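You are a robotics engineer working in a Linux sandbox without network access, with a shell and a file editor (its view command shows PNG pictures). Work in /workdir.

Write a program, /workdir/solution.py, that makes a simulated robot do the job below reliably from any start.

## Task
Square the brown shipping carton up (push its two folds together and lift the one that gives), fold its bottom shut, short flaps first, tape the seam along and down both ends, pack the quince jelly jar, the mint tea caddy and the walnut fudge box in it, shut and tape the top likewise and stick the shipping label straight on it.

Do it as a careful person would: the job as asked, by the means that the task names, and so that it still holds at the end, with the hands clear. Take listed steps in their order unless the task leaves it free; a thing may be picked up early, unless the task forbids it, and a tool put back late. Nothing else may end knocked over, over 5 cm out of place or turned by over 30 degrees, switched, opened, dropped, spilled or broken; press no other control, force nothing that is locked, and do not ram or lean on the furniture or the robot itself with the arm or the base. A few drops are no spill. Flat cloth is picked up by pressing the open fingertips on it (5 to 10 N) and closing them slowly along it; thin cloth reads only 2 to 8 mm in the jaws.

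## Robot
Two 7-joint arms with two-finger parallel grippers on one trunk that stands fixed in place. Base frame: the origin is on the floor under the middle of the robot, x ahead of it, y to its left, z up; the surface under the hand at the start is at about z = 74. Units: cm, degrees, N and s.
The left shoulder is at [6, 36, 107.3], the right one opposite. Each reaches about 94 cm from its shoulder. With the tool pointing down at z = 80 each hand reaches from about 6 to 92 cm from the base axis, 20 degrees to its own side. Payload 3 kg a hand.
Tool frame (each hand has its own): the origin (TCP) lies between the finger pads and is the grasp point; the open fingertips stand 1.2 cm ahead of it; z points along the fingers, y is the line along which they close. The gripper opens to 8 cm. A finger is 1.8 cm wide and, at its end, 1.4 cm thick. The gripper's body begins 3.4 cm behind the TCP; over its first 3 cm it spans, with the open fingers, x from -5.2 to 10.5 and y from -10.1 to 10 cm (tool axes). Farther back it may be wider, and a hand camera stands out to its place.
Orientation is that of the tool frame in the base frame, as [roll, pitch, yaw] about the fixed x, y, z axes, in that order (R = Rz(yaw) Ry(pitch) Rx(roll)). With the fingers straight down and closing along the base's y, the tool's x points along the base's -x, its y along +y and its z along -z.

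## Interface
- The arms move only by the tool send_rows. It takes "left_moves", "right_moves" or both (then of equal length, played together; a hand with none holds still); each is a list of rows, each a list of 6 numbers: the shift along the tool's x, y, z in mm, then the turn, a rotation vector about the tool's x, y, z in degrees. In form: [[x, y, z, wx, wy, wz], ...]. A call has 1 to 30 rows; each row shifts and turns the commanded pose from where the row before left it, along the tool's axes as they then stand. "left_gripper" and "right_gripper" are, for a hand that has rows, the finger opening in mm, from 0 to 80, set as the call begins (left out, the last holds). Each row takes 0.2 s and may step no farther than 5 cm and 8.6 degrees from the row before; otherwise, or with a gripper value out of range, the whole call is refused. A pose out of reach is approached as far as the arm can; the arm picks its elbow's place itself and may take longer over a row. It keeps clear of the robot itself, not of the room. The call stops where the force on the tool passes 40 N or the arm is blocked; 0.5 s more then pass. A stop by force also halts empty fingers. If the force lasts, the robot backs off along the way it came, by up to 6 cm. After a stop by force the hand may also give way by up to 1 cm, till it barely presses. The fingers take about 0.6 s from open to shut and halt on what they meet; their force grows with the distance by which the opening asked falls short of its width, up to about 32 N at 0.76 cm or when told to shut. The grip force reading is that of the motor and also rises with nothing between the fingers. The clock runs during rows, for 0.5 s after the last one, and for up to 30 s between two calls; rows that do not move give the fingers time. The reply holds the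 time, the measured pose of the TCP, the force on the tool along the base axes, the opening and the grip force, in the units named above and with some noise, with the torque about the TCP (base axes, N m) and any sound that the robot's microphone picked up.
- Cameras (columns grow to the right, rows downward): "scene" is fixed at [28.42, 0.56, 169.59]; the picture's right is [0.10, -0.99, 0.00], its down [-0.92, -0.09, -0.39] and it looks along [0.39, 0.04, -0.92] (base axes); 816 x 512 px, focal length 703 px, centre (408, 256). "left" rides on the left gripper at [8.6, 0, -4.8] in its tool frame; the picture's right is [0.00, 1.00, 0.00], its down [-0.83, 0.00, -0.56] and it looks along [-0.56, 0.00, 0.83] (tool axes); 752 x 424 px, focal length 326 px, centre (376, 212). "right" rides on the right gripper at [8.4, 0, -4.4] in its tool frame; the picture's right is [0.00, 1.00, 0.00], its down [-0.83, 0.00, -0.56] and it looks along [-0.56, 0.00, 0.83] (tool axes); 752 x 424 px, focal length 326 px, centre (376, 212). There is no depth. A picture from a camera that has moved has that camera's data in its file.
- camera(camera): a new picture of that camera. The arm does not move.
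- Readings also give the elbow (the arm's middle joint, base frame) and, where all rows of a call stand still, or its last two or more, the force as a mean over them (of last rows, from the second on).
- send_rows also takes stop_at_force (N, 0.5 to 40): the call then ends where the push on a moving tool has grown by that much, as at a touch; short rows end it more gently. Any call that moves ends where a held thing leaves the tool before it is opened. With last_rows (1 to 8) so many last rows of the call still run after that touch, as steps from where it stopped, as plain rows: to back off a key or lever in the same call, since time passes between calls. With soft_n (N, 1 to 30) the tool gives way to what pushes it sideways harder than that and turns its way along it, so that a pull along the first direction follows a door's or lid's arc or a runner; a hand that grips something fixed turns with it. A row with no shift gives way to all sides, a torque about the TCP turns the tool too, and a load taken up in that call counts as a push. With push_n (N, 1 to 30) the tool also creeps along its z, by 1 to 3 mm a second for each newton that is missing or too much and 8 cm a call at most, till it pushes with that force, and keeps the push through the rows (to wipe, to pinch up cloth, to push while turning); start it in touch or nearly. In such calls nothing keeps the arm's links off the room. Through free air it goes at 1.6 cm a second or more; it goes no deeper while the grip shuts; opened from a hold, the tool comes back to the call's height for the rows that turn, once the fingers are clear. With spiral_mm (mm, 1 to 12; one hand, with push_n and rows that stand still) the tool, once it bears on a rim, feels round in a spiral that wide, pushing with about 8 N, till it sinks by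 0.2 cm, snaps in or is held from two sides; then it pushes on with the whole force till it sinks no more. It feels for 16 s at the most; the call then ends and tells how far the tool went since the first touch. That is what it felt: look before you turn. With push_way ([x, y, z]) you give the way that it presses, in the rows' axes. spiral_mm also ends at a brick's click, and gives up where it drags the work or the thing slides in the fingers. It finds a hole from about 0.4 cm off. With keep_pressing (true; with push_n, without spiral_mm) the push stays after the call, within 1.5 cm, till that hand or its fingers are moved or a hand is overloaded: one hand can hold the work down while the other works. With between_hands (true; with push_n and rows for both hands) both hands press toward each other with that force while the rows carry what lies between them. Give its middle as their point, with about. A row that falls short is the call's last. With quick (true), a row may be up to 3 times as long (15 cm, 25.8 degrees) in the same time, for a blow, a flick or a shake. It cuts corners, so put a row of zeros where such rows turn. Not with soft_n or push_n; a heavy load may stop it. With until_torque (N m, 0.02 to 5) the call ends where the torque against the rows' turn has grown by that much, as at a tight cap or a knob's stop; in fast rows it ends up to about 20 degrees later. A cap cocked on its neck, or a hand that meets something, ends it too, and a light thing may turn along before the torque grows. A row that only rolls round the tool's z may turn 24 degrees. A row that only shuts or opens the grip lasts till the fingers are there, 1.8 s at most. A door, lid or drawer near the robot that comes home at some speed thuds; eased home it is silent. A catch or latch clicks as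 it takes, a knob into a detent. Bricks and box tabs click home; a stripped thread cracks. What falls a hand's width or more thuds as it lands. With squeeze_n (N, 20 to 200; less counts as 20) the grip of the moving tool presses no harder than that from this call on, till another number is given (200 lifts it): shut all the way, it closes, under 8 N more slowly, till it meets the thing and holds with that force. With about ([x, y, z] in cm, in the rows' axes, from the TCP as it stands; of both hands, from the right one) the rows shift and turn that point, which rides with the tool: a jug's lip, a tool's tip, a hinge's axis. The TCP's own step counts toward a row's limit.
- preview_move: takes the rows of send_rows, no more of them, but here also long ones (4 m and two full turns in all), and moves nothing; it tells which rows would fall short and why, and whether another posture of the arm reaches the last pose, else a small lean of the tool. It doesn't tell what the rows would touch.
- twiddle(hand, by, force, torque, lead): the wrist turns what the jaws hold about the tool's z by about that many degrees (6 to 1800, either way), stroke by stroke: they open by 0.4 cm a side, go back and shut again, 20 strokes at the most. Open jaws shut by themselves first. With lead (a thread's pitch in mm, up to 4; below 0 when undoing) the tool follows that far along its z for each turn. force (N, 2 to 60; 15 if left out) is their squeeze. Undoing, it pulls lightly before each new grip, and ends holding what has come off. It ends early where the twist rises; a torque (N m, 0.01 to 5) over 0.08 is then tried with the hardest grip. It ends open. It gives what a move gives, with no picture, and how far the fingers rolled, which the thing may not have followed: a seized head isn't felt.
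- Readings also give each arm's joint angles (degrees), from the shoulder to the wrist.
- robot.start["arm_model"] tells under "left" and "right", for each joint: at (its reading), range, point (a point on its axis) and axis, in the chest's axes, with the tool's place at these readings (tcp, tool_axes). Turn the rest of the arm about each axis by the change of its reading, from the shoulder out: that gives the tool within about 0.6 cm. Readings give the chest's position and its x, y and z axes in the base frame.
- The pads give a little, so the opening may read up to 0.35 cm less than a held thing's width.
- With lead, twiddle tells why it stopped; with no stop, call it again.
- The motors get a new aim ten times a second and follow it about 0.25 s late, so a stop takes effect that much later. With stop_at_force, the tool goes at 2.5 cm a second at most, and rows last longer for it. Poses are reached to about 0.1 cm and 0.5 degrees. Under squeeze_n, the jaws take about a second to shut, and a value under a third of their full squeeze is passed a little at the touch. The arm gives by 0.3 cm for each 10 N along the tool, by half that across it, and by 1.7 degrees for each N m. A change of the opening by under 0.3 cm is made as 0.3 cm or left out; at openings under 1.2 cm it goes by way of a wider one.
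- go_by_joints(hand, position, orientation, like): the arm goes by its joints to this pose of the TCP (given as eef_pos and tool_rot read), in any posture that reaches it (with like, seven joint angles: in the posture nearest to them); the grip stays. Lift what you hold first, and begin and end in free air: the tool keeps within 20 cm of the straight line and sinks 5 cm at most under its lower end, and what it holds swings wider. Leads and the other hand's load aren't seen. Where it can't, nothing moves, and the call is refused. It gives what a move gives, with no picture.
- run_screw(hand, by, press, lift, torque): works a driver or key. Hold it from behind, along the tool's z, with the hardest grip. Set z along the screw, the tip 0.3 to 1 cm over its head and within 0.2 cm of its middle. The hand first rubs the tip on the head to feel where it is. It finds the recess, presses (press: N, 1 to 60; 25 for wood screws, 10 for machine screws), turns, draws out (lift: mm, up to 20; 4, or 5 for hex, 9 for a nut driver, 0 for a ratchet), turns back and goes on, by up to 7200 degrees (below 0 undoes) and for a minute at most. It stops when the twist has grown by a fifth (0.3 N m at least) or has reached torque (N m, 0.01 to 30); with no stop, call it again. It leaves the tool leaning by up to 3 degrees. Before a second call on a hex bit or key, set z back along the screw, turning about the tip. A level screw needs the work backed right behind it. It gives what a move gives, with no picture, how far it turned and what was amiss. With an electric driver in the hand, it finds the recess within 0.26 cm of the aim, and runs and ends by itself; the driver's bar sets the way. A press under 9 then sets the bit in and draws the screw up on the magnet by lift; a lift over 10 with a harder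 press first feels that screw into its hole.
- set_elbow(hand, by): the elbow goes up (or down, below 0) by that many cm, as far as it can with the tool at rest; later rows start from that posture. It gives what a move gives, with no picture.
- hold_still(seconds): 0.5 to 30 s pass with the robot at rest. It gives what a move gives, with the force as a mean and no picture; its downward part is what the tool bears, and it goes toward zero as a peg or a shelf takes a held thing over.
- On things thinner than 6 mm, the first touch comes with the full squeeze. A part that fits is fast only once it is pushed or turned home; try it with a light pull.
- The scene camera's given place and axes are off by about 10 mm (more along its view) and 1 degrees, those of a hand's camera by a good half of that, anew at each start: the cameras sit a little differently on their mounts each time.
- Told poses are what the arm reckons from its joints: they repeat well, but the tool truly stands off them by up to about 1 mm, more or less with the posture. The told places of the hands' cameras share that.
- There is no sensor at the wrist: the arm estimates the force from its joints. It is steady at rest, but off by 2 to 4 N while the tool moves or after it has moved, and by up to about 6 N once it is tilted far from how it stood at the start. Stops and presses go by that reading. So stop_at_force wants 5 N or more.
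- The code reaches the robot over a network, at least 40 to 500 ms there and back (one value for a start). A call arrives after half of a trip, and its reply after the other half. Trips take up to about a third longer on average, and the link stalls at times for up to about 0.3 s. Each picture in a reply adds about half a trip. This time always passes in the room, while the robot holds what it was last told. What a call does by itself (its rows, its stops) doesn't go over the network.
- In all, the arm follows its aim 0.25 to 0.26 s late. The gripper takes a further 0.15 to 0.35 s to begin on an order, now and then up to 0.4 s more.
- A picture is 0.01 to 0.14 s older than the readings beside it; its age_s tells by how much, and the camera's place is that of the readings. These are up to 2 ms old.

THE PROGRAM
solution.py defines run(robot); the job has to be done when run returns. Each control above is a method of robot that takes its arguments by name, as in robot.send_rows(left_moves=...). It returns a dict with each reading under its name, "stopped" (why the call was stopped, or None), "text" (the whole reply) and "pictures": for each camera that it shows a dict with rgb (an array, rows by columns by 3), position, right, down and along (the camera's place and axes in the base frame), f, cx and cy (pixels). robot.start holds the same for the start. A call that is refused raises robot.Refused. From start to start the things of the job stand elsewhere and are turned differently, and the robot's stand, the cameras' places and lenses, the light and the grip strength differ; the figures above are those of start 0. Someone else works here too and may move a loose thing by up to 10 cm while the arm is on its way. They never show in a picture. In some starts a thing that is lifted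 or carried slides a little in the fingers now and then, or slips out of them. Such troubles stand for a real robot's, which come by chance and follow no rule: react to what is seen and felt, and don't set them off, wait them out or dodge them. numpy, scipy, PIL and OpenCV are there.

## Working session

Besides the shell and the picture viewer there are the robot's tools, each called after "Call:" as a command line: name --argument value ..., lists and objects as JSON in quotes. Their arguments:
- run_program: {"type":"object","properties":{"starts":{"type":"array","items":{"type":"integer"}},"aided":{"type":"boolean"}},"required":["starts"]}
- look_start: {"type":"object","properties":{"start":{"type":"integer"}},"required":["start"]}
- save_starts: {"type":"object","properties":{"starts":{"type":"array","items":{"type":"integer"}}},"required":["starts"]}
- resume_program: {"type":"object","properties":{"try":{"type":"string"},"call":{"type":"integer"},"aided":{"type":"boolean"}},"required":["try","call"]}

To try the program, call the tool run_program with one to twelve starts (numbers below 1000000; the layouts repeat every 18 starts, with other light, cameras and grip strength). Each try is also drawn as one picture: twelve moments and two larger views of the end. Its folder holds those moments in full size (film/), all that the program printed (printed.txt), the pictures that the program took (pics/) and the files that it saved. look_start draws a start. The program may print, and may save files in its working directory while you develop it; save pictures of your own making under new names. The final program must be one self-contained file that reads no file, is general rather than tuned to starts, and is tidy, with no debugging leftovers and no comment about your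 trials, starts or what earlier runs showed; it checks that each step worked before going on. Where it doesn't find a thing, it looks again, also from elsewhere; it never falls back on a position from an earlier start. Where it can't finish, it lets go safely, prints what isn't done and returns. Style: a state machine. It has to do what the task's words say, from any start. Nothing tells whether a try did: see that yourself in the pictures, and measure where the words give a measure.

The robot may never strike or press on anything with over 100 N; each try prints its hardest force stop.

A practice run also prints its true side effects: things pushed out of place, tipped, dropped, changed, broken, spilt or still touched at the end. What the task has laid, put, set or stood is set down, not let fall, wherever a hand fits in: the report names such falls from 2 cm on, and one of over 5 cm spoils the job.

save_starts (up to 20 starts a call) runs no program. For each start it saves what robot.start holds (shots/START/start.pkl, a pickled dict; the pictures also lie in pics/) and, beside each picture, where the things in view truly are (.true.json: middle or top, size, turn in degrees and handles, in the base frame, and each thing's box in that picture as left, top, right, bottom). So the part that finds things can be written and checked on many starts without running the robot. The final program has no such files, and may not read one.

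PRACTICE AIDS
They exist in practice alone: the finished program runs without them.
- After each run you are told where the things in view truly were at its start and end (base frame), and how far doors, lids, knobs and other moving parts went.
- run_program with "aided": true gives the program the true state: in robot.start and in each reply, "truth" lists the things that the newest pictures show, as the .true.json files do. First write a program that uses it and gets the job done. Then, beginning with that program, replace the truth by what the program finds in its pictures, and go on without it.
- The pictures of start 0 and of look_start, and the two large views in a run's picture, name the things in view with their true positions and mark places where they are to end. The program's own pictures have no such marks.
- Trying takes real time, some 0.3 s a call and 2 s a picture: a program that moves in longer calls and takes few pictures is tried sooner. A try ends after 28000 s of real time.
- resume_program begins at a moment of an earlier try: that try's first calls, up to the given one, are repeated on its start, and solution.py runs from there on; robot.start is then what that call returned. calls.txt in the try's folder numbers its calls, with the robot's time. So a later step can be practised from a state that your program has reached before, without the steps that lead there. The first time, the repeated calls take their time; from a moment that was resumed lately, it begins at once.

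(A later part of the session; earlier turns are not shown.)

```bash
cd /workdir && ls dev tmp && wc -l dev/*.py && cat dev/lib0.py
```

```text
dev:
c1.py
c2.py
c3.py
e1.py
e2.py
e3.py
e4.py
e5.py
e6.py
e7.py
e8.py
f1.py
f2.py
f3.py
f4.py
f5.py
f6.py
f7.py
f8.py
g1.py
g2.py
h1.py
h2.py
h3.py
h4.py
h5.py
h6.py
kin.py
lib0.py
lib1.py
p1.py
s1.py
s2.py
s3.py
s4.py
t1.py
t2.py
t3.py
t4.py
t5.py
t6.py
t7.py
tools.py

tmp:
a.png
k1.py
k2.py
k3.py
lay.py
m.png
m1.png
m2.png
mont.py
rect.py
   13 dev/c1.py
   19 dev/c2.py
   15 dev/c3.py
   19 dev/e1.py
   27 dev/e2.py
   26 dev/e3.py
   11 dev/e4.py
   20 dev/e5.py
   14 dev/e6.py
   19 dev/e7.py
   20 dev/e8.py
   22 dev/f1.py
   18 dev/f2.py
   13 dev/f3.py
   11 dev/f4.py
   29 dev/f5.py
   21 dev/f6.py
   10 dev/f7.py
   13 dev/f8.py
   17 dev/g1.py
   19 dev/g2.py
   13 dev/h1.py
   11 dev/h2.py
   21 dev/h3.py
   20 dev/h4.py
   20 dev/h5.py
    6 dev/h6.py
   50 dev/kin.py
  151 dev/lib0.py
  161 dev/lib1.py
   15 dev/p1.py
   26 dev/s1.py
   24 dev/s2.py
   10 dev/s3.py
    8 dev/s4.py
   16 dev/t1.py
   13 dev/t2.py
   14 dev/t3.py
   11 dev/t4.py
   24 dev/t5.py
   18 dev/t6.py
   23 dev/t7.py
   41 dev/tools.py
 1072 total
import math
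import numpy as np
import cv2
from scipy.spatial.transform import Rotation as Rot

def unit(v):
    v = np.asarray(v, float)
    return v / np.linalg.norm(v)

def rot(axis, deg):
    return Rot.from_rotvec(unit(axis) * math.radians(deg)).as_matrix()

def pose(p, R):
    T = np.eye(4); T[:3, :3] = R; T[:3, 3] = p
    return T

def frame(z, x):
    z = unit(z); x = np.asarray(x, float); x = unit(x - z * (x @ z))
    return np.column_stack([x, np.cross(z, x), z])

DOWN = frame([0, 0, -1], [-1, 0, 0])

def between(A, B, s):
    w = Rot.from_matrix(A[:3, :3].T @ B[:3, :3]).as_rotvec()
    return pose(A[:3, 3] + s * (B[:3, 3] - A[:3, 3]), A[:3, :3] @ Rot.from_rotvec(w * s).as_matrix())

def gap(A, B):
    return (np.linalg.norm(A[:3, 3] - B[:3, 3]),
            math.degrees(Rot.from_matrix(A[:3, :3].T @ B[:3, :3]).magnitude()))

def row(A, B):
    d = A[:3, :3].T @ (B[:3, 3] - A[:3, 3]) * 10
    w = np.degrees(Rot.from_matrix(A[:3, :3].T @ B[:3, :3]).as_rotvec())
    return [float(v) for v in (*d, *w)]

class Bot:
    def __init__(s, robot):
        s.r = robot; s.last = robot.start; s.truth = {}
        s.note(robot.start)
        s.cmd = {h: s.at(h) for h in ('left', 'right')}
    def note(s, rep):
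        s.last = rep
        for t in rep.get('truth', []) or []:
            if isinstance(t, dict): s.truth[t['name']] = t
        return rep
    def at(s, h):
        return pose(s.last[h + '_eef_pos'], Rot.from_euler('xyz', s.last[h + '_tool_rot'], degrees=True).as_matrix())
    def path(s, left=None, right=None, lg=None, rg=None, **kw):
        P = {h: p for h, p in (('left', left), ('right', right)) if p is not None}
        n = max(len(p) for p in P.values())
        for h in P: P[h] = list(P[h]) + [P[h][-1]] * (n - len(P[h]))
        for i in range(0, n, 30):
            a = dict(kw)
            for h, p in P.items():
                q = [s.cmd[h]] + p[i:i + 30]
                a[h + '_moves'] = [row(q[k], q[k + 1]) for k in range(len(q) - 1)]
                s.cmd[h] = q[-1]
            if lg is not None: a['left_gripper'] = lg
            if rg is not None: a['right_gripper'] = rg
            rep = s.note(s.r.send_rows(**a))
            if rep['stopped']:
                'changed by' in rep['stopped'] or print('STOP', rep['stopped'][:75])
                for h in P: s.cmd[h] = s.at(h)
                break
            if any(gap(s.cmd[h], s.at(h))[0] > 3.5 for h in P) or 'short' in rep['text']:
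                print('SHORT', [l[:110] for l in rep['text'].split(chr(10)) if 'short' in l])
                for h in P: s.cmd[h] = s.at(h)
                break
        return rep
    def go(s, left=None, right=None, step=4.0, turn=8.0, hold=0, **kw):
        G = {h: p for h, p in (('left', left), ('right', right)) if p is not None}
        n = 1
        for h, T in G.items():
            d, a = gap(s.cmd[h], T); n = max(n, math.ceil(d / step), math.ceil(a / turn))
        return s.path(**{h: [between(s.cmd[h], T, (k + 1) / n) for k in range(n)] + [T] * hold for h, T in G.items()}, **kw)
    def cam(s, c):
        last = s.last; rep = s.note(s.r.camera(camera=c)); s.last = dict(last, truth=rep.get('truth'))
        return rep['pictures'][c]
    def show(s, tag=''):
        L = s.last
        print(tag, 't', L['t'], *[f"| {h[0]} {L[h+'_eef_pos']} {L[h+'_tool_rot']} F{L[h+'_ft_force']} w{L[h+'_grip_width']} q{L[h+'_joint angles']}" for h in ('left', 'right')])

def cam_pose(eye, target, up_hint):
    """Tool pose that puts the hand camera at eye, looking at target."""
    a = unit(np.subtract(target, eye))
    d = np.asarray(up_hint, float); d = unit(d - a * (d @ a))
    Rc = np.column_stack([np.cross(d, a), d, a])
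    Rt = np.column_stack([[0, 1, 0], unit([-0.827, 0, -0.562]), unit([-0.562, 0, 0.827])])
    R = Rc @ Rt.T
    return pose(np.asarray(eye) - R @ np.array([8.5, 0, -4.6]), R)


ORDER = ['right wall', 'back wall', 'left wall'] + [f'{w} {e} flap' for e in ('bottom', 'top') for w in ('left', 'right', 'front', 'back')]
def carton_state(b):
    T = {t['name']: t for t in b.last.get('truth', [])}
    c = T.get('brown shipping carton')
    s = f"C{c['centre']} y{c['yaw']:g} t{c['tilt']}".replace(', ', ',') if c else 'C?'
    v = [('%d' % T['brown shipping carton ' + n]['now']) if 'brown shipping carton ' + n in T else '-' for n in ORDER]
    return s + ' W ' + ','.join(v[:3]) + ' B ' + ','.join(v[3:7]) + ' T ' + ','.join(v[7:])

def brief(b, tag=''):
    L = b.last
    f = lambda v: ','.join('%.1f' % x for x in v)
    snd = [l for l in L['text'].split('\n') if 'sound' in l or 'hear' in l]
    print(tag, carton_state(b), '|L', f(L['left_eef_pos']), 'F', f(L['left_ft_force']), '|R', f(L['right_eef_pos']), 'F', f(L['right_ft_force']), *snd)

def place(R, p_tool, p_world):
    return pose(np.asarray(p_world, float) - R @ np.asarray(p_tool, float), R)
def shifted(T, d):
    return pose(T[:3, 3] + np.asarray(d, float), T[:3, :3])
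def ang(b, n='left wall'):
    return b.truth['brown shipping carton ' + n]['now']

def gun_state(b):
    g = b.truth.get('red tape gun')
    return {k: v for k, v in g.items() if k not in ('name', 'size')} if g else None
def others(b):
    return [t for t in b.last.get('truth', []) if 'tape' in t['name'] and 'gun' not in t['name']]

def resumed(robot):
    b = Bot.__new__(Bot); b.r = robot; b.truth = {}; b.note(robot.start); b.note(robot.hold_still(seconds=0.5))
    b.cmd = {h: b.at(h) for h in ('left', 'right')}
    return b

UP = np.array([0, 0, 1.])
def clamp_pose(c, a, o, half, al=28):
    out = {}
    for h, s in (('left', 1), ('right', -1)):
        z = -s * a * math.cos(math.radians(al)) - o * math.sin(math.radians(al))
        out[h] = place(frame(z, o), [0.7, 0, 1.2], np.asarray(c) + s * a * half)
    return out
def both(P):
    return {h: [p[h] for p in P] for h in ('left', 'right')}
def look(b):
    b.cam('scene')

def part(b, n):
    return np.array(b.truth['brown shipping carton ' + n]['centre'])
def wall(b):
    T = {t['name']: t for t in b.last.get('truth', [])}
    for n, f in (('left wall', 0), ('right wall', 0), ('back wall', 1)):
        if 'brown shipping carton ' + n in T:
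            v = T['brown shipping carton ' + n]['now']; return 180 - v if f else v
PARK = dict(left=pose([52, 33, 108], DOWN), right=pose([52, -33, 108], DOWN))

def cframe(b):
    """Carton frame from truth (standing): origin at wall-height centre, x along seam (far), y left, z up."""
    f = np.array(b.truth['brown shipping carton']['centre']); k = part(b, 'back wall')
    yaw = math.radians(b.truth['brown shipping carton']['yaw'])
    ex = np.array([math.cos(yaw), math.sin(yaw), 0]); ex *= np.sign(ex[0])
    return pose((f + k) / 2, np.column_stack([ex, np.cross(UP, ex), UP]))
```

```bash
cd /workdir && cat dev/lib1.py
```

```text
import re
def zrot(deg): return rot(UP, deg)
def frame_at(p, yaw): return pose(p, zrot(yaw))
def yaw_of(C): return math.degrees(math.atan2(C[1, 0], C[0, 0]))
def see(b, want):
    """Carton frame: origin at wall-height centre, x along the seam nearest to `want` degrees."""
    b.cam('scene'); T = {t['name'][22:]: t for t in b.last['truth'] if t['name'].startswith('brown shipping carton')}
    yaw = T['inside']['yaw']; yaw += 180 * round((want - yaw) / 180)
    w = [np.array(T[n]['centre']) for n in ('', 'back wall') if n in T]
    p = (w[0] + w[1]) / 2 if len(w) == 2 else np.r_[T['inside']['top'][:2], w[0][2]]
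    return frame_at(p, yaw)

def turn_carton(b, C, goal):
    """Pinch the long flap on the +y side and carry the carton along the table."""
    grip = pose([0, 7.65, 5.1 + 7.6 - 1.6], DOWN)
    b.go(left=shifted(C @ grip, [0, 0, 7]), lg=45); b.go(left=C @ grip, step=1.5)
    b.go(left=C @ grip, hold=5, lg=0); print('pinch', b.last['left_grip_width'], b.last['left_ft_force'])
    n = max(1, math.ceil(gap(C, goal)[1] / 4), math.ceil(gap(C, goal)[0] / .8))
    b.path(left=[between(C, goal, (k + 1) / n) @ grip for k in range(n)]); brief(b, 'turned')
    b.go(left=goal @ grip, hold=4, lg=30); b.go(left=shifted(goal @ grip, [0, 0, 8]), step=2); b.go(left=PARK['left'])

def short_pose(C, phi, r, lean=20, back=0):
    out = {}; t = math.radians(phi)
    for h, s in (('left', 1), ('right', -1)):
        R = rot([0, 1, 0], lean * s) @ frame([0, 0, -1], [0, 1, 0])
        k = -s * np.sign(R[0, 1])
        x = 11.15 - r * math.sin(t) + .2 * math.cos(t) + back; z = 4.7 + r * math.cos(t) + .2 * math.sin(t)
        out[h] = C @ place(R, [0, k * (5.4 if phi + lean <= 90 else 4.0), 1.2], [s * x, 0, z])
    return out
def fold_short(b, C, over=135):
    P = short_pose(C, 0, 6, back=2)
    b.go(**{h: shifted(T, [0, 0, 9]) for h, T in P.items()}, lg=80, rg=80); b.go(**P, step=2)
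    for phi, r in ((0, 6), (25, 5.5), (45, 4.8), (65, 4.2), (85, 3.6), (110, 3.3), (over, 3.2), (over + 8, 3.2)):
        b.go(**short_pose(C, phi, r), step=.4); b.cam('scene'); brief(b, 'short %g' % phi)
    b.note(b.r.hold_still(seconds=12))
    for phi, r in ((110, 3.2), (80, 3.4)): b.go(**short_pose(C, phi, r), step=.5)
    b.go(**{h: shifted(b.cmd[h], [0, 4 if h == 'left' else -4, 12]) for h in P}, step=2); b.go(**PARK)

def long_pose(C, phi, r, lean=33, back=0, x=0):
    out = {}; t = math.radians(phi)
    for h, s in (('left', 1), ('right', -1)):
        R = rot([1, 0, 0], -lean * s) @ frame([0, 0, -1], [0, s, 0])
        y = 7.65 - r * math.sin(t) + .2 * math.cos(t) + back; z = 5.1 + r * math.cos(t) + .2 * math.sin(t)
        out[h] = C @ place(R, [-0.9 if phi + lean < 90 else 0.9, 0, 1.2], [x, s * y, z])
    return out
def fold_long(b, C):
    P = long_pose(C, 0, 6, back=2)
    b.go(**{h: shifted(T, [0, 0, 8]) for h, T in P.items()}, lg=80, rg=80); b.go(**P, step=2)
    for phi, r in ((0, 6), (25, 5.7), (45, 5.2), (65, 4.4), (80, 3.8), (95, 3.4)):
        b.go(**long_pose(C, phi, r), step=.4); b.cam('scene'); brief(b, 'long %g' % phi)
        if b.last['stopped']: return
    b.note(b.r.hold_still(seconds=12)); brief(b, 'held')
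    for phi, r in ((65, 4.4), (35, 5.4)): b.go(**long_pose(C, phi, r), step=.5)
    b.go(**{h: shifted(b.cmd[h], [0, 4 if h == 'left' else -4, 8]) for h in P}, step=2); b.go(**PARK)

ROLLER = np.array([-19.4, -3.35, 0])
def take_gun(b):
    b.cam('scene'); g = b.truth['red tape gun']; a = math.radians(g['yaw'])
    u = np.array([math.cos(a), math.sin(a), 0]); v = np.array([-u[1], u[0], 0])
    p = np.array(g['centre']) - 7 * u - 1.5 * v; p[2] = 78.2
    R = frame([0, 0, -1], -u)
    b.go(right=pose(p + [0, 0, 14], R), rg=50); b.go(right=pose(p, R), step=1.5)
    b.go(right=pose(p, R), hold=3, rg=28); p = p + 2.2 * u
    b.go(right=pose(p, R), step=.4); b.cam('right'); print(gun_state(b), p); p = p + .4 * u
    b.go(right=pose(p, R), step=.08, rg=0, hold=2); b.cam('right'); print(gun_state(b), p, b.last['right_grip_width'])
    b.go(right=pose(p + [0, 0, 3], R), step=.5); b.go(right=pose(p + [0, 0, 28], R), step=2)
    b.go(right=pose([62, -25, 110], frame([0, 1, 0], [-1, 0, 0])), turn=5)
    b.go(right=pose([62, -10, 116], frame([0, 1, 0], [0, 0, 1])), turn=5, hold=2); b.cam('scene')
    ROLLER[:] = (np.linalg.inv(b.at('right')) @ np.r_[np.array(b.truth['red tape gun']['centre']) + [-4.67, 0, -13.45], 1])[:3]; print('ROLLER', ROLLER)
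def gun_pose(C, x, z, lean):
    """Roller axis at (x, 0, z) of the carton; lean > 0 tips the handle toward -x."""
    return C @ place(rot([0, 1, 0], -lean) @ frame([0, 1, 0], [0, 0, 1]), ROLLER, [x, 0, z])
def hold_pose(C, x, z, lean=35):
    return C @ place(rot([0, 1, 0], -lean) @ DOWN, [0.9, 0, 1.2], [x, 0, z])
def tb(b, tag):
    L = b.last; f = lambda v: ','.join('%.1f' % x for x in v)
    snd = [l for l in L['text'].split('\n') if 'sound' in l or 'hear' in l]
    rl = (b.at('right') @ np.r_[ROLLER, 1])[:3]
    print(tag, re.sub(r' t9.*B', '', carton_state(b).split(' T ')[0]), 'FL', f(L['left_ft_force']), '|roller', f(rl), 'F', f(L['right_ft_force']), 'Ty %.2f' % L['right_wrist_torque'][1], 'w', L['right_grip_width'], *snd, *others(b))
def side_hold(C, x, y, z, lean=40):
    return C @ place(rot([1, 0, 0], -lean) @ frame([0, 0, -1], [0, 1, 0]), [0.9, 0, 1.2], [x, y, z])
def press_rows(b, poses, way, n):
    """Right hand rows with a kept push along the base-frame direction `way`."""
    w = b.cmd['right'][:3, :3].T @ np.asarray(way, float)
    b.path(right=poses, push_n=n, push_way=[float(x) for x in w]); b.cmd['right'] = b.at('right')
def top_hold(C, x, z, lean=20):
    return C @ place(rot([1, 0, 0], -lean) @ frame([0, 0, -1], [0, 1, 0]), [0.9, 0, 1.2], [x, 2, z])
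def handle_line(b):
    """Direction (degrees) and offset of the gun's handle in the right tool frame."""
    p = b.cam('right'); im = cv2.GaussianBlur(p['rgb'], (0, 0), 1.5).astype(float)
    red = (im[..., 0] > 2.6 * im[..., 1]) & (im[..., 0] > 2.6 * im[..., 2]) & (im[..., 0] > 25)
    Rc = np.column_stack([[0, 1, 0], unit([-0.827, 0, -0.562]), unit([-0.562, 0, 0.827])])
    pts = []
    for r in range(20, 280, 10):
        c = np.flatnonzero(red[r])
        if len(c) < 40: continue
        run = max(np.split(c, np.flatnonzero(np.diff(c) > 12) + 1), key=len)
        d = Rc @ [((run[0] + run[-1]) / 2 - p['cx']) / p['f'], (r - p['cy']) / p['f'], 1]
        pts.append(np.array([8.4, 0, -4.4]) + d * (3.3 / d[2]))
    pts = np.array(pts); k = np.polyfit(pts[:, 0], pts[:, 1], 1)
    return math.degrees(math.atan(k[0])), k[1], float(np.std(pts[:, 1] - np.polyval(k, pts[:, 0])))

def splay_pose(C, psi, r, lean, off=0):
    """Fingertips on the inner faces of the long flaps, which lean out by psi."""
    out = {}; t = math.radians(psi)
    for h, s in (('left', 1), ('right', -1)):
        R = rot([1, 0, 0], -lean * s) @ frame([0, 0, -1], [0, s, 0])
        y = 7.65 + r * math.sin(t) - (.2 + off) * math.cos(t); z = 5.1 + r * math.cos(t) + (.2 + off) * math.sin(t)
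        out[h] = C @ place(R, [0.9 if psi - lean < 90 else -0.9, 0, 1.2], [0, s * y, z])
    return out
def st(b, tag):
    b.cam('scene'); f = lambda v: ','.join('%.1f' % x for x in v)
    print(tag, carton_state(b), 'F', f(b.last['left_ft_force']), '|', f(b.last['right_ft_force']))
def splay(b, C, over=125):
    P = splay_pose(C, 0, 5.4, 25, 1.9)
    b.go(**{h: shifted(T, [0, 0, 7]) for h, T in P.items()}, lg=80, rg=80); b.go(**P, step=1.5); st(b, 'in')
    for psi, r, lean in ((25, 5.4, 25), (50, 5.2, 20), (75, 5, 10), (95, 4.6, 0), (110, 4.4, 0), (over, 4.2, 0)):
        b.go(**splay_pose(C, psi, r, lean), step=.5, turn=3); st(b, 'out %g' % psi)
        if b.last['stopped']: break
    b.note(b.r.hold_still(seconds=10))
    for psi, r, lean in ((95, 4.6, 0), (60, 5, 0)): b.go(**splay_pose(C, psi, r, lean), step=.6)
    b.go(**{h: shifted(b.cmd[h], [0, 0, 6]) for h in P}, step=2); st(b, 'splayed')
def raise_pose(C, psi, gap=0, lean=30):
    """The inner sides of the fingers against the edges of the long flaps, which lean out by psi."""
    out = {}; t = math.radians(psi)
    for h, s in (('left', 1), ('right', -1)):
        R = rot([1, 0, 0], -lean * s) @ frame([0, 0, -1], [0, s, 0])
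        out[h] = C @ place(R, [-0.9, 0, -0.4], [0, s * (7.65 + 7.6 * math.sin(t) + gap), 5.1 + 7.6 * math.cos(t)])
    return out

def snd(b): return ' '.join(l for l in b.last['text'].split('\n') if 'heard' in l)
def on_end(p, yaw):
    """Frame of a carton that lies on a short wall with its open end toward the robot."""
    return pose(p, zrot(yaw) @ rot([0, 1, 0], -90))
def lowest(C, zlo, zhi):
    return min((C @ [x, y, z, 1])[2] for x in (-11.35, 11.35) for y in (-7.85, 7.85) for z in (zlo, zhi))
def raised(C, zlo, zhi, gap): return shifted(C, [0, 0, 74 + gap - lowest(C, zlo, zhi)])
def clamp(C, half, x=-8, z=2, t=0, al=8):
    return {h: C @ T for h, T in clamp_pose([x, 0, z], np.array([0, 1., 0]), rot([0, 1, 0], t) @ UP, half, al).items()}
def preview(b, h, Ts):
    q = [b.cmd[h]] + Ts
    return b.r.preview_move(**{h + '_moves': [row(q[k], q[k + 1]) for k in range(len(Ts))]})
def pinch_flip(b, E, goal, zlo):
    g = pose([8.4, 7.65, 11.5], rot([0, 1, 0], 45) @ DOWN)
    b.go(left=E @ g @ pose([0, 0, -9], np.eye(3)), lg=45, turn=6); b.go(left=E @ g, step=1); b.show()
    b.go(left=E @ g, hold=5, lg=0); st(b, 'pinch %g' % b.last['left_grip_width'])
    for ks in (range(0, 8), range(8, 16), range(16, 25)):
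        b.path(left=[raised(between(E, goal, max(0, k - 2) / 22), zlo, 12.7, min(2.5, .5 + k * .5)) @ g for k in ks]); st(b, 'flip')
    b.go(left=raised(goal, zlo, 12.7, 0) @ g, step=.3); st(b, 'down'); b.show()
    b.go(left=b.cmd['left'], hold=4, lg=30); b.go(left=b.cmd['left'] @ pose([0, 0, -6], np.eye(3)), step=1.5); b.go(left=PARK['left'], turn=6)
def carry(b, pick, put, opening, tag):
    b.go(left=shifted(pick, [0, 0, 10]), lg=80, turn=6); b.go(left=pick, step=1.5)
    b.go(left=pick, hold=6, lg=0, squeeze_n=20); w = b.last['left_grip_width']
    top = 74 + 18 + 1.5 + (pick[2, 3] - 75.2)
    up = lambda T: pose([T[0, 3], T[1, 3], top], T[:3, :3])
    b.go(left=up(pick), step=2); b.note(b.r.hold_still(seconds=.6)); print(tag, 'w', w, b.last['left_grip_width'], b.last['left_ft_force'])
    b.go(left=up(put[0]), step=2, turn=5)
    for T in put: b.go(left=T, step=.5, stop_at_force=12); print('  at', np.round(b.at('left')[:3, 3] - T[:3, 3], 1), b.last['left_ft_force'], b.last['stopped'])
    b.go(left=b.cmd['left'], hold=4, lg=w * 10 + 9); print('  ', snd(b))
    for T in put[-2::-1]: b.go(left=T, step=1)
    b.go(left=up(put[0]), step=2); b.cam('left')
```

```bash
cd /workdir && for f in s1 s2 s3 h6 t4 t5 t6 t7 p1 c3; do echo "### $f"; cat dev/$f.py; done; cat dev/kin.py; cat tmp/mont.py
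```

```text
### s1
def run(robot):
    b = Bot(robot)
    b.go(**PARK); b.cam('scene')
    c = part(b, 'back wall') + [0, 15, 0]
    p = np.array([c[0], c[1] - 8.5, 0])
    b.go(right=pose(p + [0, 0, 90], DOWN), rg=80); b.go(right=pose(p + [0, 0, 77.8], DOWN), step=2)
    b.go(right=pose(p + [0, 0, 75.5], DOWN), step=.4, stop_at_force=6)
    T = shifted(b.cmd['right'], [0, 0, -.6]); b.go(right=T)
    b.go(right=shifted(T, [-7.3, 1.7, 0]), step=.7); b.go(right=shifted(b.cmd['right'], [0, 0, 12]), step=2)
    b.go(**PARK); b.cam('scene'); brief(b, 'dragged')
    c = part(b, 'back wall') + [0, 15, 0]
    RL = frame([0, 0, -1], [0, -1, 0]); RR = frame([0, 0, -1], [0, -1, 0])
    yl = c[1] + 11.3; yr = c[1] - 26.3
    xl = c[0]; xr = c[0] - 1
    b.go(left=pose([xl, yl + 1.3, 92], RL), right=pose([xr, yr - 1.3, 90], RR), lg=40, rg=40); b.show()
    b.go(left=pose([xl, yl + 1.3, 75.4], RL), right=pose([xr, yr - 1.3, 75.4], RR), step=1.5); brief(b, 'down')
    b.go(left=pose([xl, yl - 1.5, 75.4], RL), right=pose([xr, yr + 1.5, 75.4], RR), step=.2, stop_at_force=6); brief(b, 'push')
    y0 = b.cmd['left'][1, 3]
    b.go(right=shifted(b.cmd['right'], [0, 1.2, 0]), left=shifted(b.cmd['left'], [0, -1.2, 0]), step=.3); brief(b, 'load')
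    def arc(a, pre):
        t = math.radians(a)
        return pose([xl, y0 + 1.2 - pre - 22.3 * (1 - math.cos(t)), 75.4 + 22.3 * (math.sin(t) - .035) - min(.8, (a - 2) / 30)], RL)
    for a, pre in ((3, 2.5), (5, 2.5), (7, 2.4), (10, 2.0), (16, 1.5), (24, .8), (35, .4), (45, 0), (52, 0)):
        b.go(left=arc(a, pre), step=.3 if a < 12 else .6); brief(b, 'arc %g' % a)
        if a == 7 and wall(b) < 4: return
    b.cam('scene')
### s2
def run(robot):
    b = resumed(robot); b.cam('scene')
    RL = frame([0, 0, -1], [0, -1, 0]); RR = RL
    L = 22.3
    e = lambda a: np.array([0, L * math.cos(math.radians(a)), L * math.sin(math.radians(a))])
    pl = b.at('left')[:3, 3] + [0, -.2, 0]; pr = (b.at('right') @ [-.9, 0, 1.2, 1])[:3] + [0, .2, 0]
    d = np.array([5, 11.5, 0])
    b.go(left=pose(pl + d, RL), right=place(RR, [-.9, 0, 1.2], pr + d), step=.8); brief(b, 'shift')
    pl = pl + d; pr = pr + d
    b.go(right=place(rot([1, 0, 0], 22) @ RR, [-.9, 0, 1.2], pr + [0, .5, .9]), turn=4); brief(b, 'tilt')
    for a in (60, 70, 78, 85):
        b.go(left=pose(pl + e(a) - e(50.3) + [0, max(0, (a - 76) * .12), 0], RL), step=.7); brief(b, 'arc %g' % a)
    b.go(left=shifted(b.cmd['left'], [0, 0, -3]), step=.6); brief(b, 'slide')
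    b.go(left=shifted(b.cmd['left'], [0, 0, -2]), step=.3, stop_at_force=8); brief(b, 'down')
    b.go(left=shifted(b.cmd['left'], [0, 0, -.4])); brief(b, 'press')
    b.go(right=shifted(b.cmd['right'], [0, -3, 1])); brief(b, 'right off')
    b.go(right=shifted(b.cmd['right'], [-3, -8, 25])); b.go(right=PARK['right']); b.cam('scene'); brief(b, 'right away')
    p0 = b.cmd['left'][:3, 3].copy(); a0 = wall(b)
    for a in (95, 105, 115, 125, 135):
        b.go(left=pose(p0 + e(a) - e(a0), RL), step=.7); brief(b, 'over %g' % a)
    b.cam('scene')
    for a in (125, 115, 105, 95, 88):
        b.go(left=pose(p0 + e(a) - e(a0) + [0, .2, .3], RL), step=.8); brief(b, 'back %g' % a)
    b.go(left=shifted(b.cmd['left'], [0, 2, 1]), step=.5); b.go(left=shifted(b.cmd['left'], [0, 3, 7])); b.go(**PARK); b.cam('scene'); brief(b, 'free')
### s3
def run(robot):
    b = resumed(robot); b.cam('scene')
    RL = frame([0, 0, -1], [0, -1, 0])
    b.note(robot.hold_still(seconds=10)); brief(b, 'held')
    e = lambda a: np.array([0, 22.3 * math.cos(math.radians(a)), 22.3 * math.sin(math.radians(a))])
    p0 = np.array([62.8, 18.1, 97.1])
    for a in (125, 105, 88):
        b.go(left=pose(p0 + e(a) - e(88) + [0, .2, .3], RL), step=.8)
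    b.go(left=shifted(b.cmd['left'], [0, 2, 1]), step=.5); b.go(left=shifted(b.cmd['left'], [0, 3, 7])); b.go(**PARK); b.cam('scene'); brief(b, 'free')
    b.note(robot.hold_still(seconds=10)); brief(b, 'later')
### h6
def run(robot):
    b = resumed(robot)
    C = see(b, 0); turn_carton(b, C, frame_at([60, 3, C[2, 3]], 90))
    C = see(b, 90); print(C[:3, 3], yaw_of(C)); fold_short(b, C)
    C = see(b, 90); brief(b, 'shorts'); turn_carton(b, C, frame_at([60, 3, C[2, 3]], 0))
    C = see(b, 0); print(C[:3, 3], yaw_of(C)); fold_long(b, C); b.cam('scene'); brief(b, 'longs')
### t4
def run(robot):
    b = resumed(robot); C = see(b, 0)
    take_gun(b)
    b.go(left=hold_pose(C, -8, 14), lg=40); b.go(left=hold_pose(C, -8, 6.2), step=.8)
    b.go(left=hold_pose(C, -8, 5.3 - .9), step=.3); tb(b, 'hold')
    b.go(right=gun_pose(C, 14.5, 9, -10)); b.go(right=gun_pose(C, 14.5, -1.5, -10), step=1.5, hold=2); tb(b, 'ready')
    for x in (12.9, 12.6, 12.3, 12.0, 11.7, 11.4):
        b.go(right=gun_pose(C, x, -1.5, -10), step=.3, hold=3); tb(b, 'press %g' % x)
    for z in (0, 1.5, 3, 4.5):
        b.go(right=gun_pose(C, x, z, -10), step=.4); tb(b, 'up %g' % z)
    b.cam('right'); b.cam('scene'); print(gun_state(b))
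### t5
def run(robot):
    b = resumed(robot); C = frame_at([59.45, 3.1, 86.6], -1); R0 = np.array([-18.21, -3.5, 0])
    def fix():
        a = handle_line(b); print('handle', np.round(a, 2)); return a
    fix(); b.cmd['right'] = b.at('right')
    b.go(right=shifted(b.cmd['right'], [1.2, 0, .6]), step=.3); b.go(right=shifted(b.cmd['right'], [0, 0, 2.5]), step=.4); tb(b, 'off')
    a = fix(); b.cam('scene'); print(gun_state(b)); ROLLER[:] = R0
    b.go(right=gun_pose(C, 9.2, 7.6, -6), step=.4, turn=1); tb(b, 'over')
    b.go(right=gun_pose(C, 9.2, 5, -6), step=.2, stop_at_force=6); tb(b, 'land')
    for k in range(3):
        T = b.cmd['right']; press_rows(b, [T] * 3 + [shifted(T, [-.4 * i, 0, 0]) for i in range(1, 9)], [0, 0, -1], 9); tb(b, 'top')
    b.go(left=shifted(b.cmd['left'], [-2, 0, 4]), step=.6); b.go(left=pose([50, 28, 108], DOWN)); fix()
    for k in range(3):
        T = b.cmd['right']; press_rows(b, [T] * 3 + [shifted(T, [-.4 * i, 0, 0]) for i in range(1, 9)], [0, 0, -1], 9); tb(b, 'top')
    b.go(right=shifted(b.cmd['right'], [0, 0, 1.2]), step=.4); fix(); b.cam('scene'); print(gun_state(b))
    C = see(b, 0); C[1, 3] = 3.1 - .0; C = frame_at(C[:3, 3], -1)
    b.go(right=gun_pose(C, -12, 7.3, 45), step=.6, turn=4); tb(b, 'round')
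    b.go(left=pose([65, 2.3, 100], DOWN), lg=50); b.go(left=pose([65, 2.3, 93.8], DOWN), step=1); b.go(left=pose([65, 2.3, 92.5], DOWN), step=.3); tb(b, 'hold'); b.show()
    b.go(right=gun_pose(C, -14, 6, 65), step=.6, turn=4); b.go(right=gun_pose(C, -14, 4.2, 80), step=.6, turn=4); fix(); tb(b, 'ready')
    b.go(right=gun_pose(C, -11, 4.2, 80), step=.2, stop_at_force=5); tb(b, 'touch')
    T = shifted(b.cmd['right'], [.3, 0, 0]); b.go(right=T, hold=3); tb(b, 'press')
    for k in range(1, 5):
        b.go(right=shifted(T, [0, 0, -1.4 * k]), step=.35); tb(b, 'down')
    fix(); b.cam('scene'); print(gun_state(b))
### t6
def run(robot):
    b = resumed(robot); C = frame_at([59.35, 2.45, 86.6], 1); ROLLER[:] = [-19.1, -3.4, 0]
    def fix():
        a = handle_line(b); print('handle', np.round(a, 2)); return a
    b.go(right=gun_pose(C, -12, 7.5, 45), step=.6, turn=4); tb(b, 'round')
    b.go(left=pose([65, 2.3, 100], DOWN), lg=50); b.go(left=pose([65, 2.3, 93.8], DOWN), step=1); b.go(left=pose([65, 2.3, 92.5], DOWN), step=.3); tb(b, 'hold'); b.show()
    b.go(right=gun_pose(C, -14, 6, 65), step=.6, turn=4); b.go(right=gun_pose(C, -14, 4.2, 80), step=.6, turn=4); fix(); tb(b, 'ready')
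    T = b.cmd['right']; press_rows(b, [T] * 8, [1, 0, 0], 7); tb(b, 'press')
    for k in range(1, 5):
        T = b.cmd['right']; press_rows(b, [shifted(T, [0, 0, -.35 * i]) for i in range(1, 5)], [1, 0, 0], 7); tb(b, 'down')
    fix(); b.cam('scene'); print(gun_state(b)); b.show()
    P = (np.linalg.inv(C) @ b.cmd['right'] @ np.r_[ROLLER, 1])[:3]; print(P)
    for l in (70, 60, 50, 42, 36):
        b.go(right=gun_pose(C, P[0], P[2], l), turn=2.5, hold=2); tb(b, 'lean %g' % l)
    for d in (1, 2, 4, 7):
        b.go(right=gun_pose(C, P[0] - d, P[2], l), step=.4); tb(b, 'away %g' % d)
    b.go(right=gun_pose(C, P[0] - 7, 20, 0)); b.go(right=gun_pose(C, 0, 20, 0) @ pose([0, 0, -25], np.eye(3))); tb(b, 'gone')
    b.go(left=shifted(b.cmd['left'], [0, 0, 8])); b.go(left=pose([40, 8, 100], rot([0, 1, 0], -20) @ DOWN)); b.cam('left'); b.cam('scene')
### t7
def run(robot):
    b = resumed(robot); C = frame_at([60.9, 2.5, 86.6], 1); ROLLER[:] = [-19.1, -3.4, 0]
    q = lambda tag: print(tag, snd(b), b.last['right_joint angles'])
    b.go(right=shifted(b.cmd['right'], [-2, 0, 0]), step=.6); q('back')
    b.go(left=shifted(b.cmd['left'], [0, 0, 8]), step=2); b.go(left=PARK['left'])
    b.go(right=gun_pose(C, -14.5, 7, 60), turn=5); q('up'); b.go(right=gun_pose(C, -8, 10, 20), turn=5); q('up')
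    b.go(right=shifted(gun_pose(C, -4, 10, 10), [0, -22, 0]), turn=5); q('side')
    a = math.radians(0); u = np.array([math.cos(a), math.sin(a), 0]); v = np.array([-u[1], u[0], 0])
    p = np.array([61.4, -42.6, 78.2]) - 4.4 * u - 1.5 * v; R = frame([0, 0, -1], -u)
    b.go(right=pose(p + [0, 0, 24], R), turn=5); q('r2')
    b.go(right=pose(p + [0, 0, 2], R), step=1.5); b.go(right=pose(p - [0, 0, .5], R), step=.3, stop_at_force=6); print(b.at('right')[:3, 3], snd(b))
    b.go(right=b.cmd['right'], hold=4, rg=40); b.go(right=shifted(b.cmd['right'], -2 * u), step=.6); b.go(right=shifted(b.cmd['right'], [0, 0, 12]), step=2)
    b.go(right=PARK['right']); b.cam('scene'); print(gun_state(b)); q('park')
    C = see(b, 0); kw = dict(x=-7, z=1.5, t=-30)
    b.go(**{h: shifted(T, [0, 0, 9]) for h, T in clamp(C, 11, **kw).items()}, lg=50, rg=50, turn=6); b.go(**clamp(C, 9, **kw), step=1.5); b.show()
    b.go(**clamp(C, 7, **kw), step=.15, stop_at_force=6); half = (b.at('left')[1, 3] - b.at('right')[1, 3]) / 2 - (clamp(C, 0, **kw)['left'][1, 3] - C[1, 3]); print('half', half)
    half -= .3; b.go(**clamp(C, half, **kw), step=.15); st(b, 'clamped')
    E = on_end([62, 2.5, 85.35], 0) @ pose([0, 0, 0], rot([1, 0, 0], 180))
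    E = pose([62, 2.5, 85.35], rot([0, 1, 0], 90))
    for ks in ((0, 1, 2, 3, 4, 5, 6), (7, 8, 9, 10, 11, 12), (13, 14, 15, 16, 17, 18)):
        b.path(**both([clamp(raised(between(C, E, k / 18), -12.7, 5.3, min(1.2, .5 + k * .3)), half, **kw) for k in ks])); st(b, 'tip')
    b.go(**clamp(raised(E, -12.7, 5.3, 0), half, **kw), step=.2); st(b, 'down'); b.show()
    b.go(**clamp(E, 11, **kw), step=.5); b.go(**{h: shifted(T, [0, 0, 8]) for h, T in clamp(E, 14, **kw).items()}); b.go(**PARK, turn=6); st(b, 'on end'); b.show()
### p1
def run(robot):
    b = resumed(robot); b.cam('scene')
    E = on_end([60.75, 2.35, 85.35], 11)
    pinch_flip(b, E, frame_at([59, 3, 79.3], 90), -5.3)
    C = see(b, 90); print(C[:3, 3], yaw_of(C)); turn_carton(b, C, frame_at([59, 3, C[2, 3]], 0))
    C = see(b, 0); print(C[:3, 3], yaw_of(C)); splay(b, C); b.go(**PARK)
    C = see(b, 0); print(C[:3, 3], yaw_of(C))
    at = lambda x, y, h, R: C @ pose([x, y, h - 5.3], R)
    t = b.truth['mint tea caddy']; R = zrot(-90) @ DOWN
    carry(b, pose(np.r_[t['centre'][:2], 82.7 - .7], zrot(-20) @ DOWN), [at(4, .3, 11.5, DOWN), at(5.7, .3, 10.5, DOWN), at(5.7, .3, 7.55, DOWN)], 52, 'caddy')
    t = b.truth['walnut fudge box']; L = rot([1, 0, 0], 5) @ R
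    carry(b, pose(np.r_[t['centre'][:2], 79.2 + .1], zrot(t['yaw'] - 90) @ L), [at(0, -3.2, 16, L), at(0, -3.2, 6, L)], 46, 'fudge')
    t = b.truth['quince jelly jar']; L = rot([1, 0, 0], 12) @ R
    carry(b, pose(np.r_[t['centre'][:2], 82.3 - 1], L), [at(0, 4.15, 16, L), at(0, 4.15, 6.45, L)], 54, 'jar')
    b.go(left=PARK['left']); b.cam('scene'); print(C[:3, 3], *[(b.truth[n]['centre'], b.truth[n]['tilt']) for n in ('mint tea caddy', 'walnut fudge box', 'quince jelly jar')])
### c3
def run(robot):
    b = resumed(robot); C = see(b, 0)
    a = -ang(b, 'front bottom flap')
    P = raise_pose(C, a, 1.5)
    b.go(**{h: shifted(T, [0, 0, 6]) for h, T in P.items()}); b.go(**P, step=1.5); st(b, 'beside')
    for psi, lean in ((a - 3, 30), (58, 20), (45, 5), (30, 0), (15, 0), (3, 0)):
        b.go(**raise_pose(C, psi, 0, lean), step=.5, turn=3); st(b, 'raise %g' % psi)
    b.go(**long_pose(C, 17, 6, 20), step=.5, turn=3); st(b, 'over')
    b.note(robot.hold_still(seconds=10)); b.go(**long_pose(C, -20, 6), step=.5); st(b, ' rest'); b.go(**long_pose(C, 0, 6), step=.5)
    for phi, r in ((25, 5.7), (45, 5.2), (65, 4.4), (80, 3.8), (95, 3.4)):
        b.go(**long_pose(C, phi, r), step=.4); st(b, 'long %g' % phi)
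        if b.last['stopped']: return
    b.note(b.r.hold_still(seconds=12))
    for phi, r in ((65, 4.4), (35, 5.4), (0, 6)): b.go(**long_pose(C, phi, r), step=.5)
    st(b, 'rest')
import pickle, math, numpy as np
from scipy.spatial.transform import Rotation as Rot
exec(open('/workdir/dev/lib0.py').read())
_d = pickle.load(open('/workdir/shots/0/start.pkl', 'rb'))
CHEST = np.array(_d['chest position'])
def _rod(a, t):
    K = np.array([[0, -a[2], a[1]], [a[2], 0, -a[0]], [-a[1], a[0], 0]])
    return np.eye(3) + math.sin(t) * K + (1 - math.cos(t)) * K @ K
class Arm:
    def __init__(s, h):
        m = _d['arm_model'][h]; s.h = h
        s.q0 = np.array(m['at']); s.rng = np.array(m['range'])
        s.P = np.array(m['point']) + CHEST; s.A = np.array([unit(a) for a in m['axis']])
        U, _, V = np.linalg.svd(np.array(m['tool_axes']).T)
        s.T0 = pose(np.array(m['tcp']) + CHEST, U @ V)
    def fk(s, q):
        R = np.eye(3); t = np.zeros(3); P = []; A = []
        for i in range(7):
            P.append(R @ s.P[i] + t); A.append(R @ s.A[i])
            Ri = _rod(s.A[i], math.radians(q[i] - s.q0[i]))
            t = R @ (s.P[i] - Ri @ s.P[i]) + t; R = R @ Ri
        return pose(R @ s.T0[:3, 3] + t, R @ s.T0[:3, :3]), np.array(P), np.array(A)
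    def ik(s, T, q, it=80, pull=0.0):
        q = np.array(q, float); mid = s.rng.mean(1); half = (s.rng[:, 1] - s.rng[:, 0]) / 2
        for k in range(it):
            F, P, A = s.fk(q)
            e = np.r_[(T[:3, 3] - F[:3, 3]) / 30, Rot.from_matrix(T[:3, :3] @ F[:3, :3].T).as_rotvec()]
            if np.linalg.norm(e) < 1e-3 and (k > 10 or not pull): break
            J = np.vstack([np.cross(A, F[:3, 3] - P).T / 30, A.T])
            W = np.ones(7)
            for _ in range(2):
                Jw = J * W; Ji = Jw.T @ np.linalg.inv(Jw @ Jw.T + 1e-4 * np.eye(6))
                x = (q - mid) / half
                dq = W * (Ji @ e + (np.eye(7) - Ji @ Jw) @ (-pull * x ** 9))
                dq = np.degrees(dq); dq *= min(1, 15 / (np.abs(dq).max() + 1e-9))
                bad = (q + dq < s.rng[:, 0]) | (q + dq > s.rng[:, 1])
                if not bad.any(): break
                W[bad] = 0.02
            q = np.clip(q + dq, s.rng[:, 0], s.rng[:, 1])
        F = s.fk(q)[0]
        return q, gap(F, T)
    def track(s, Ts, q, pull=0.2):
        out = []; T0 = s.fk(q)[0]
        for T in Ts:
            d, a = gap(T0, T); n = max(1, math.ceil(d / 4), math.ceil(a / 8))
            for k in range(n): q, e = s.ik(between(T0, T, (k + 1) / n), q, 25, pull)
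            out.append((q, e)); T0 = T
        return out
    def margin(s, q): return np.minimum(q - s.rng[:, 0], s.rng[:, 1] - q).min()
LA, RA = Arm('left'), Arm('right')
import sys
from PIL import Image, ImageDraw
def mont(files,out,cols=3,scale=1.0,labels=None):
    ims=[Image.open(f).convert('RGB') for f in files]
    w,h=ims[0].size; w=int(w*scale);h=int(h*scale)
    rows=(len(ims)+cols-1)//cols
    M=Image.new('RGB',(w*cols,h*rows))
    for i,im in enumerate(ims):
        im=im.resize((w,h),Image.LANCZOS)
        ImageDraw.Draw(im).text((3,3),labels[i] if labels else files[i],fill=(255,255,0))
        M.paste(im,((i%cols)*w,(i//cols)*h))
    M.save(out)
if __name__=='__main__':
    mont(sys.argv[4:],sys.argv[1],int(sys.argv[2]),float(sys.argv[3]))
```

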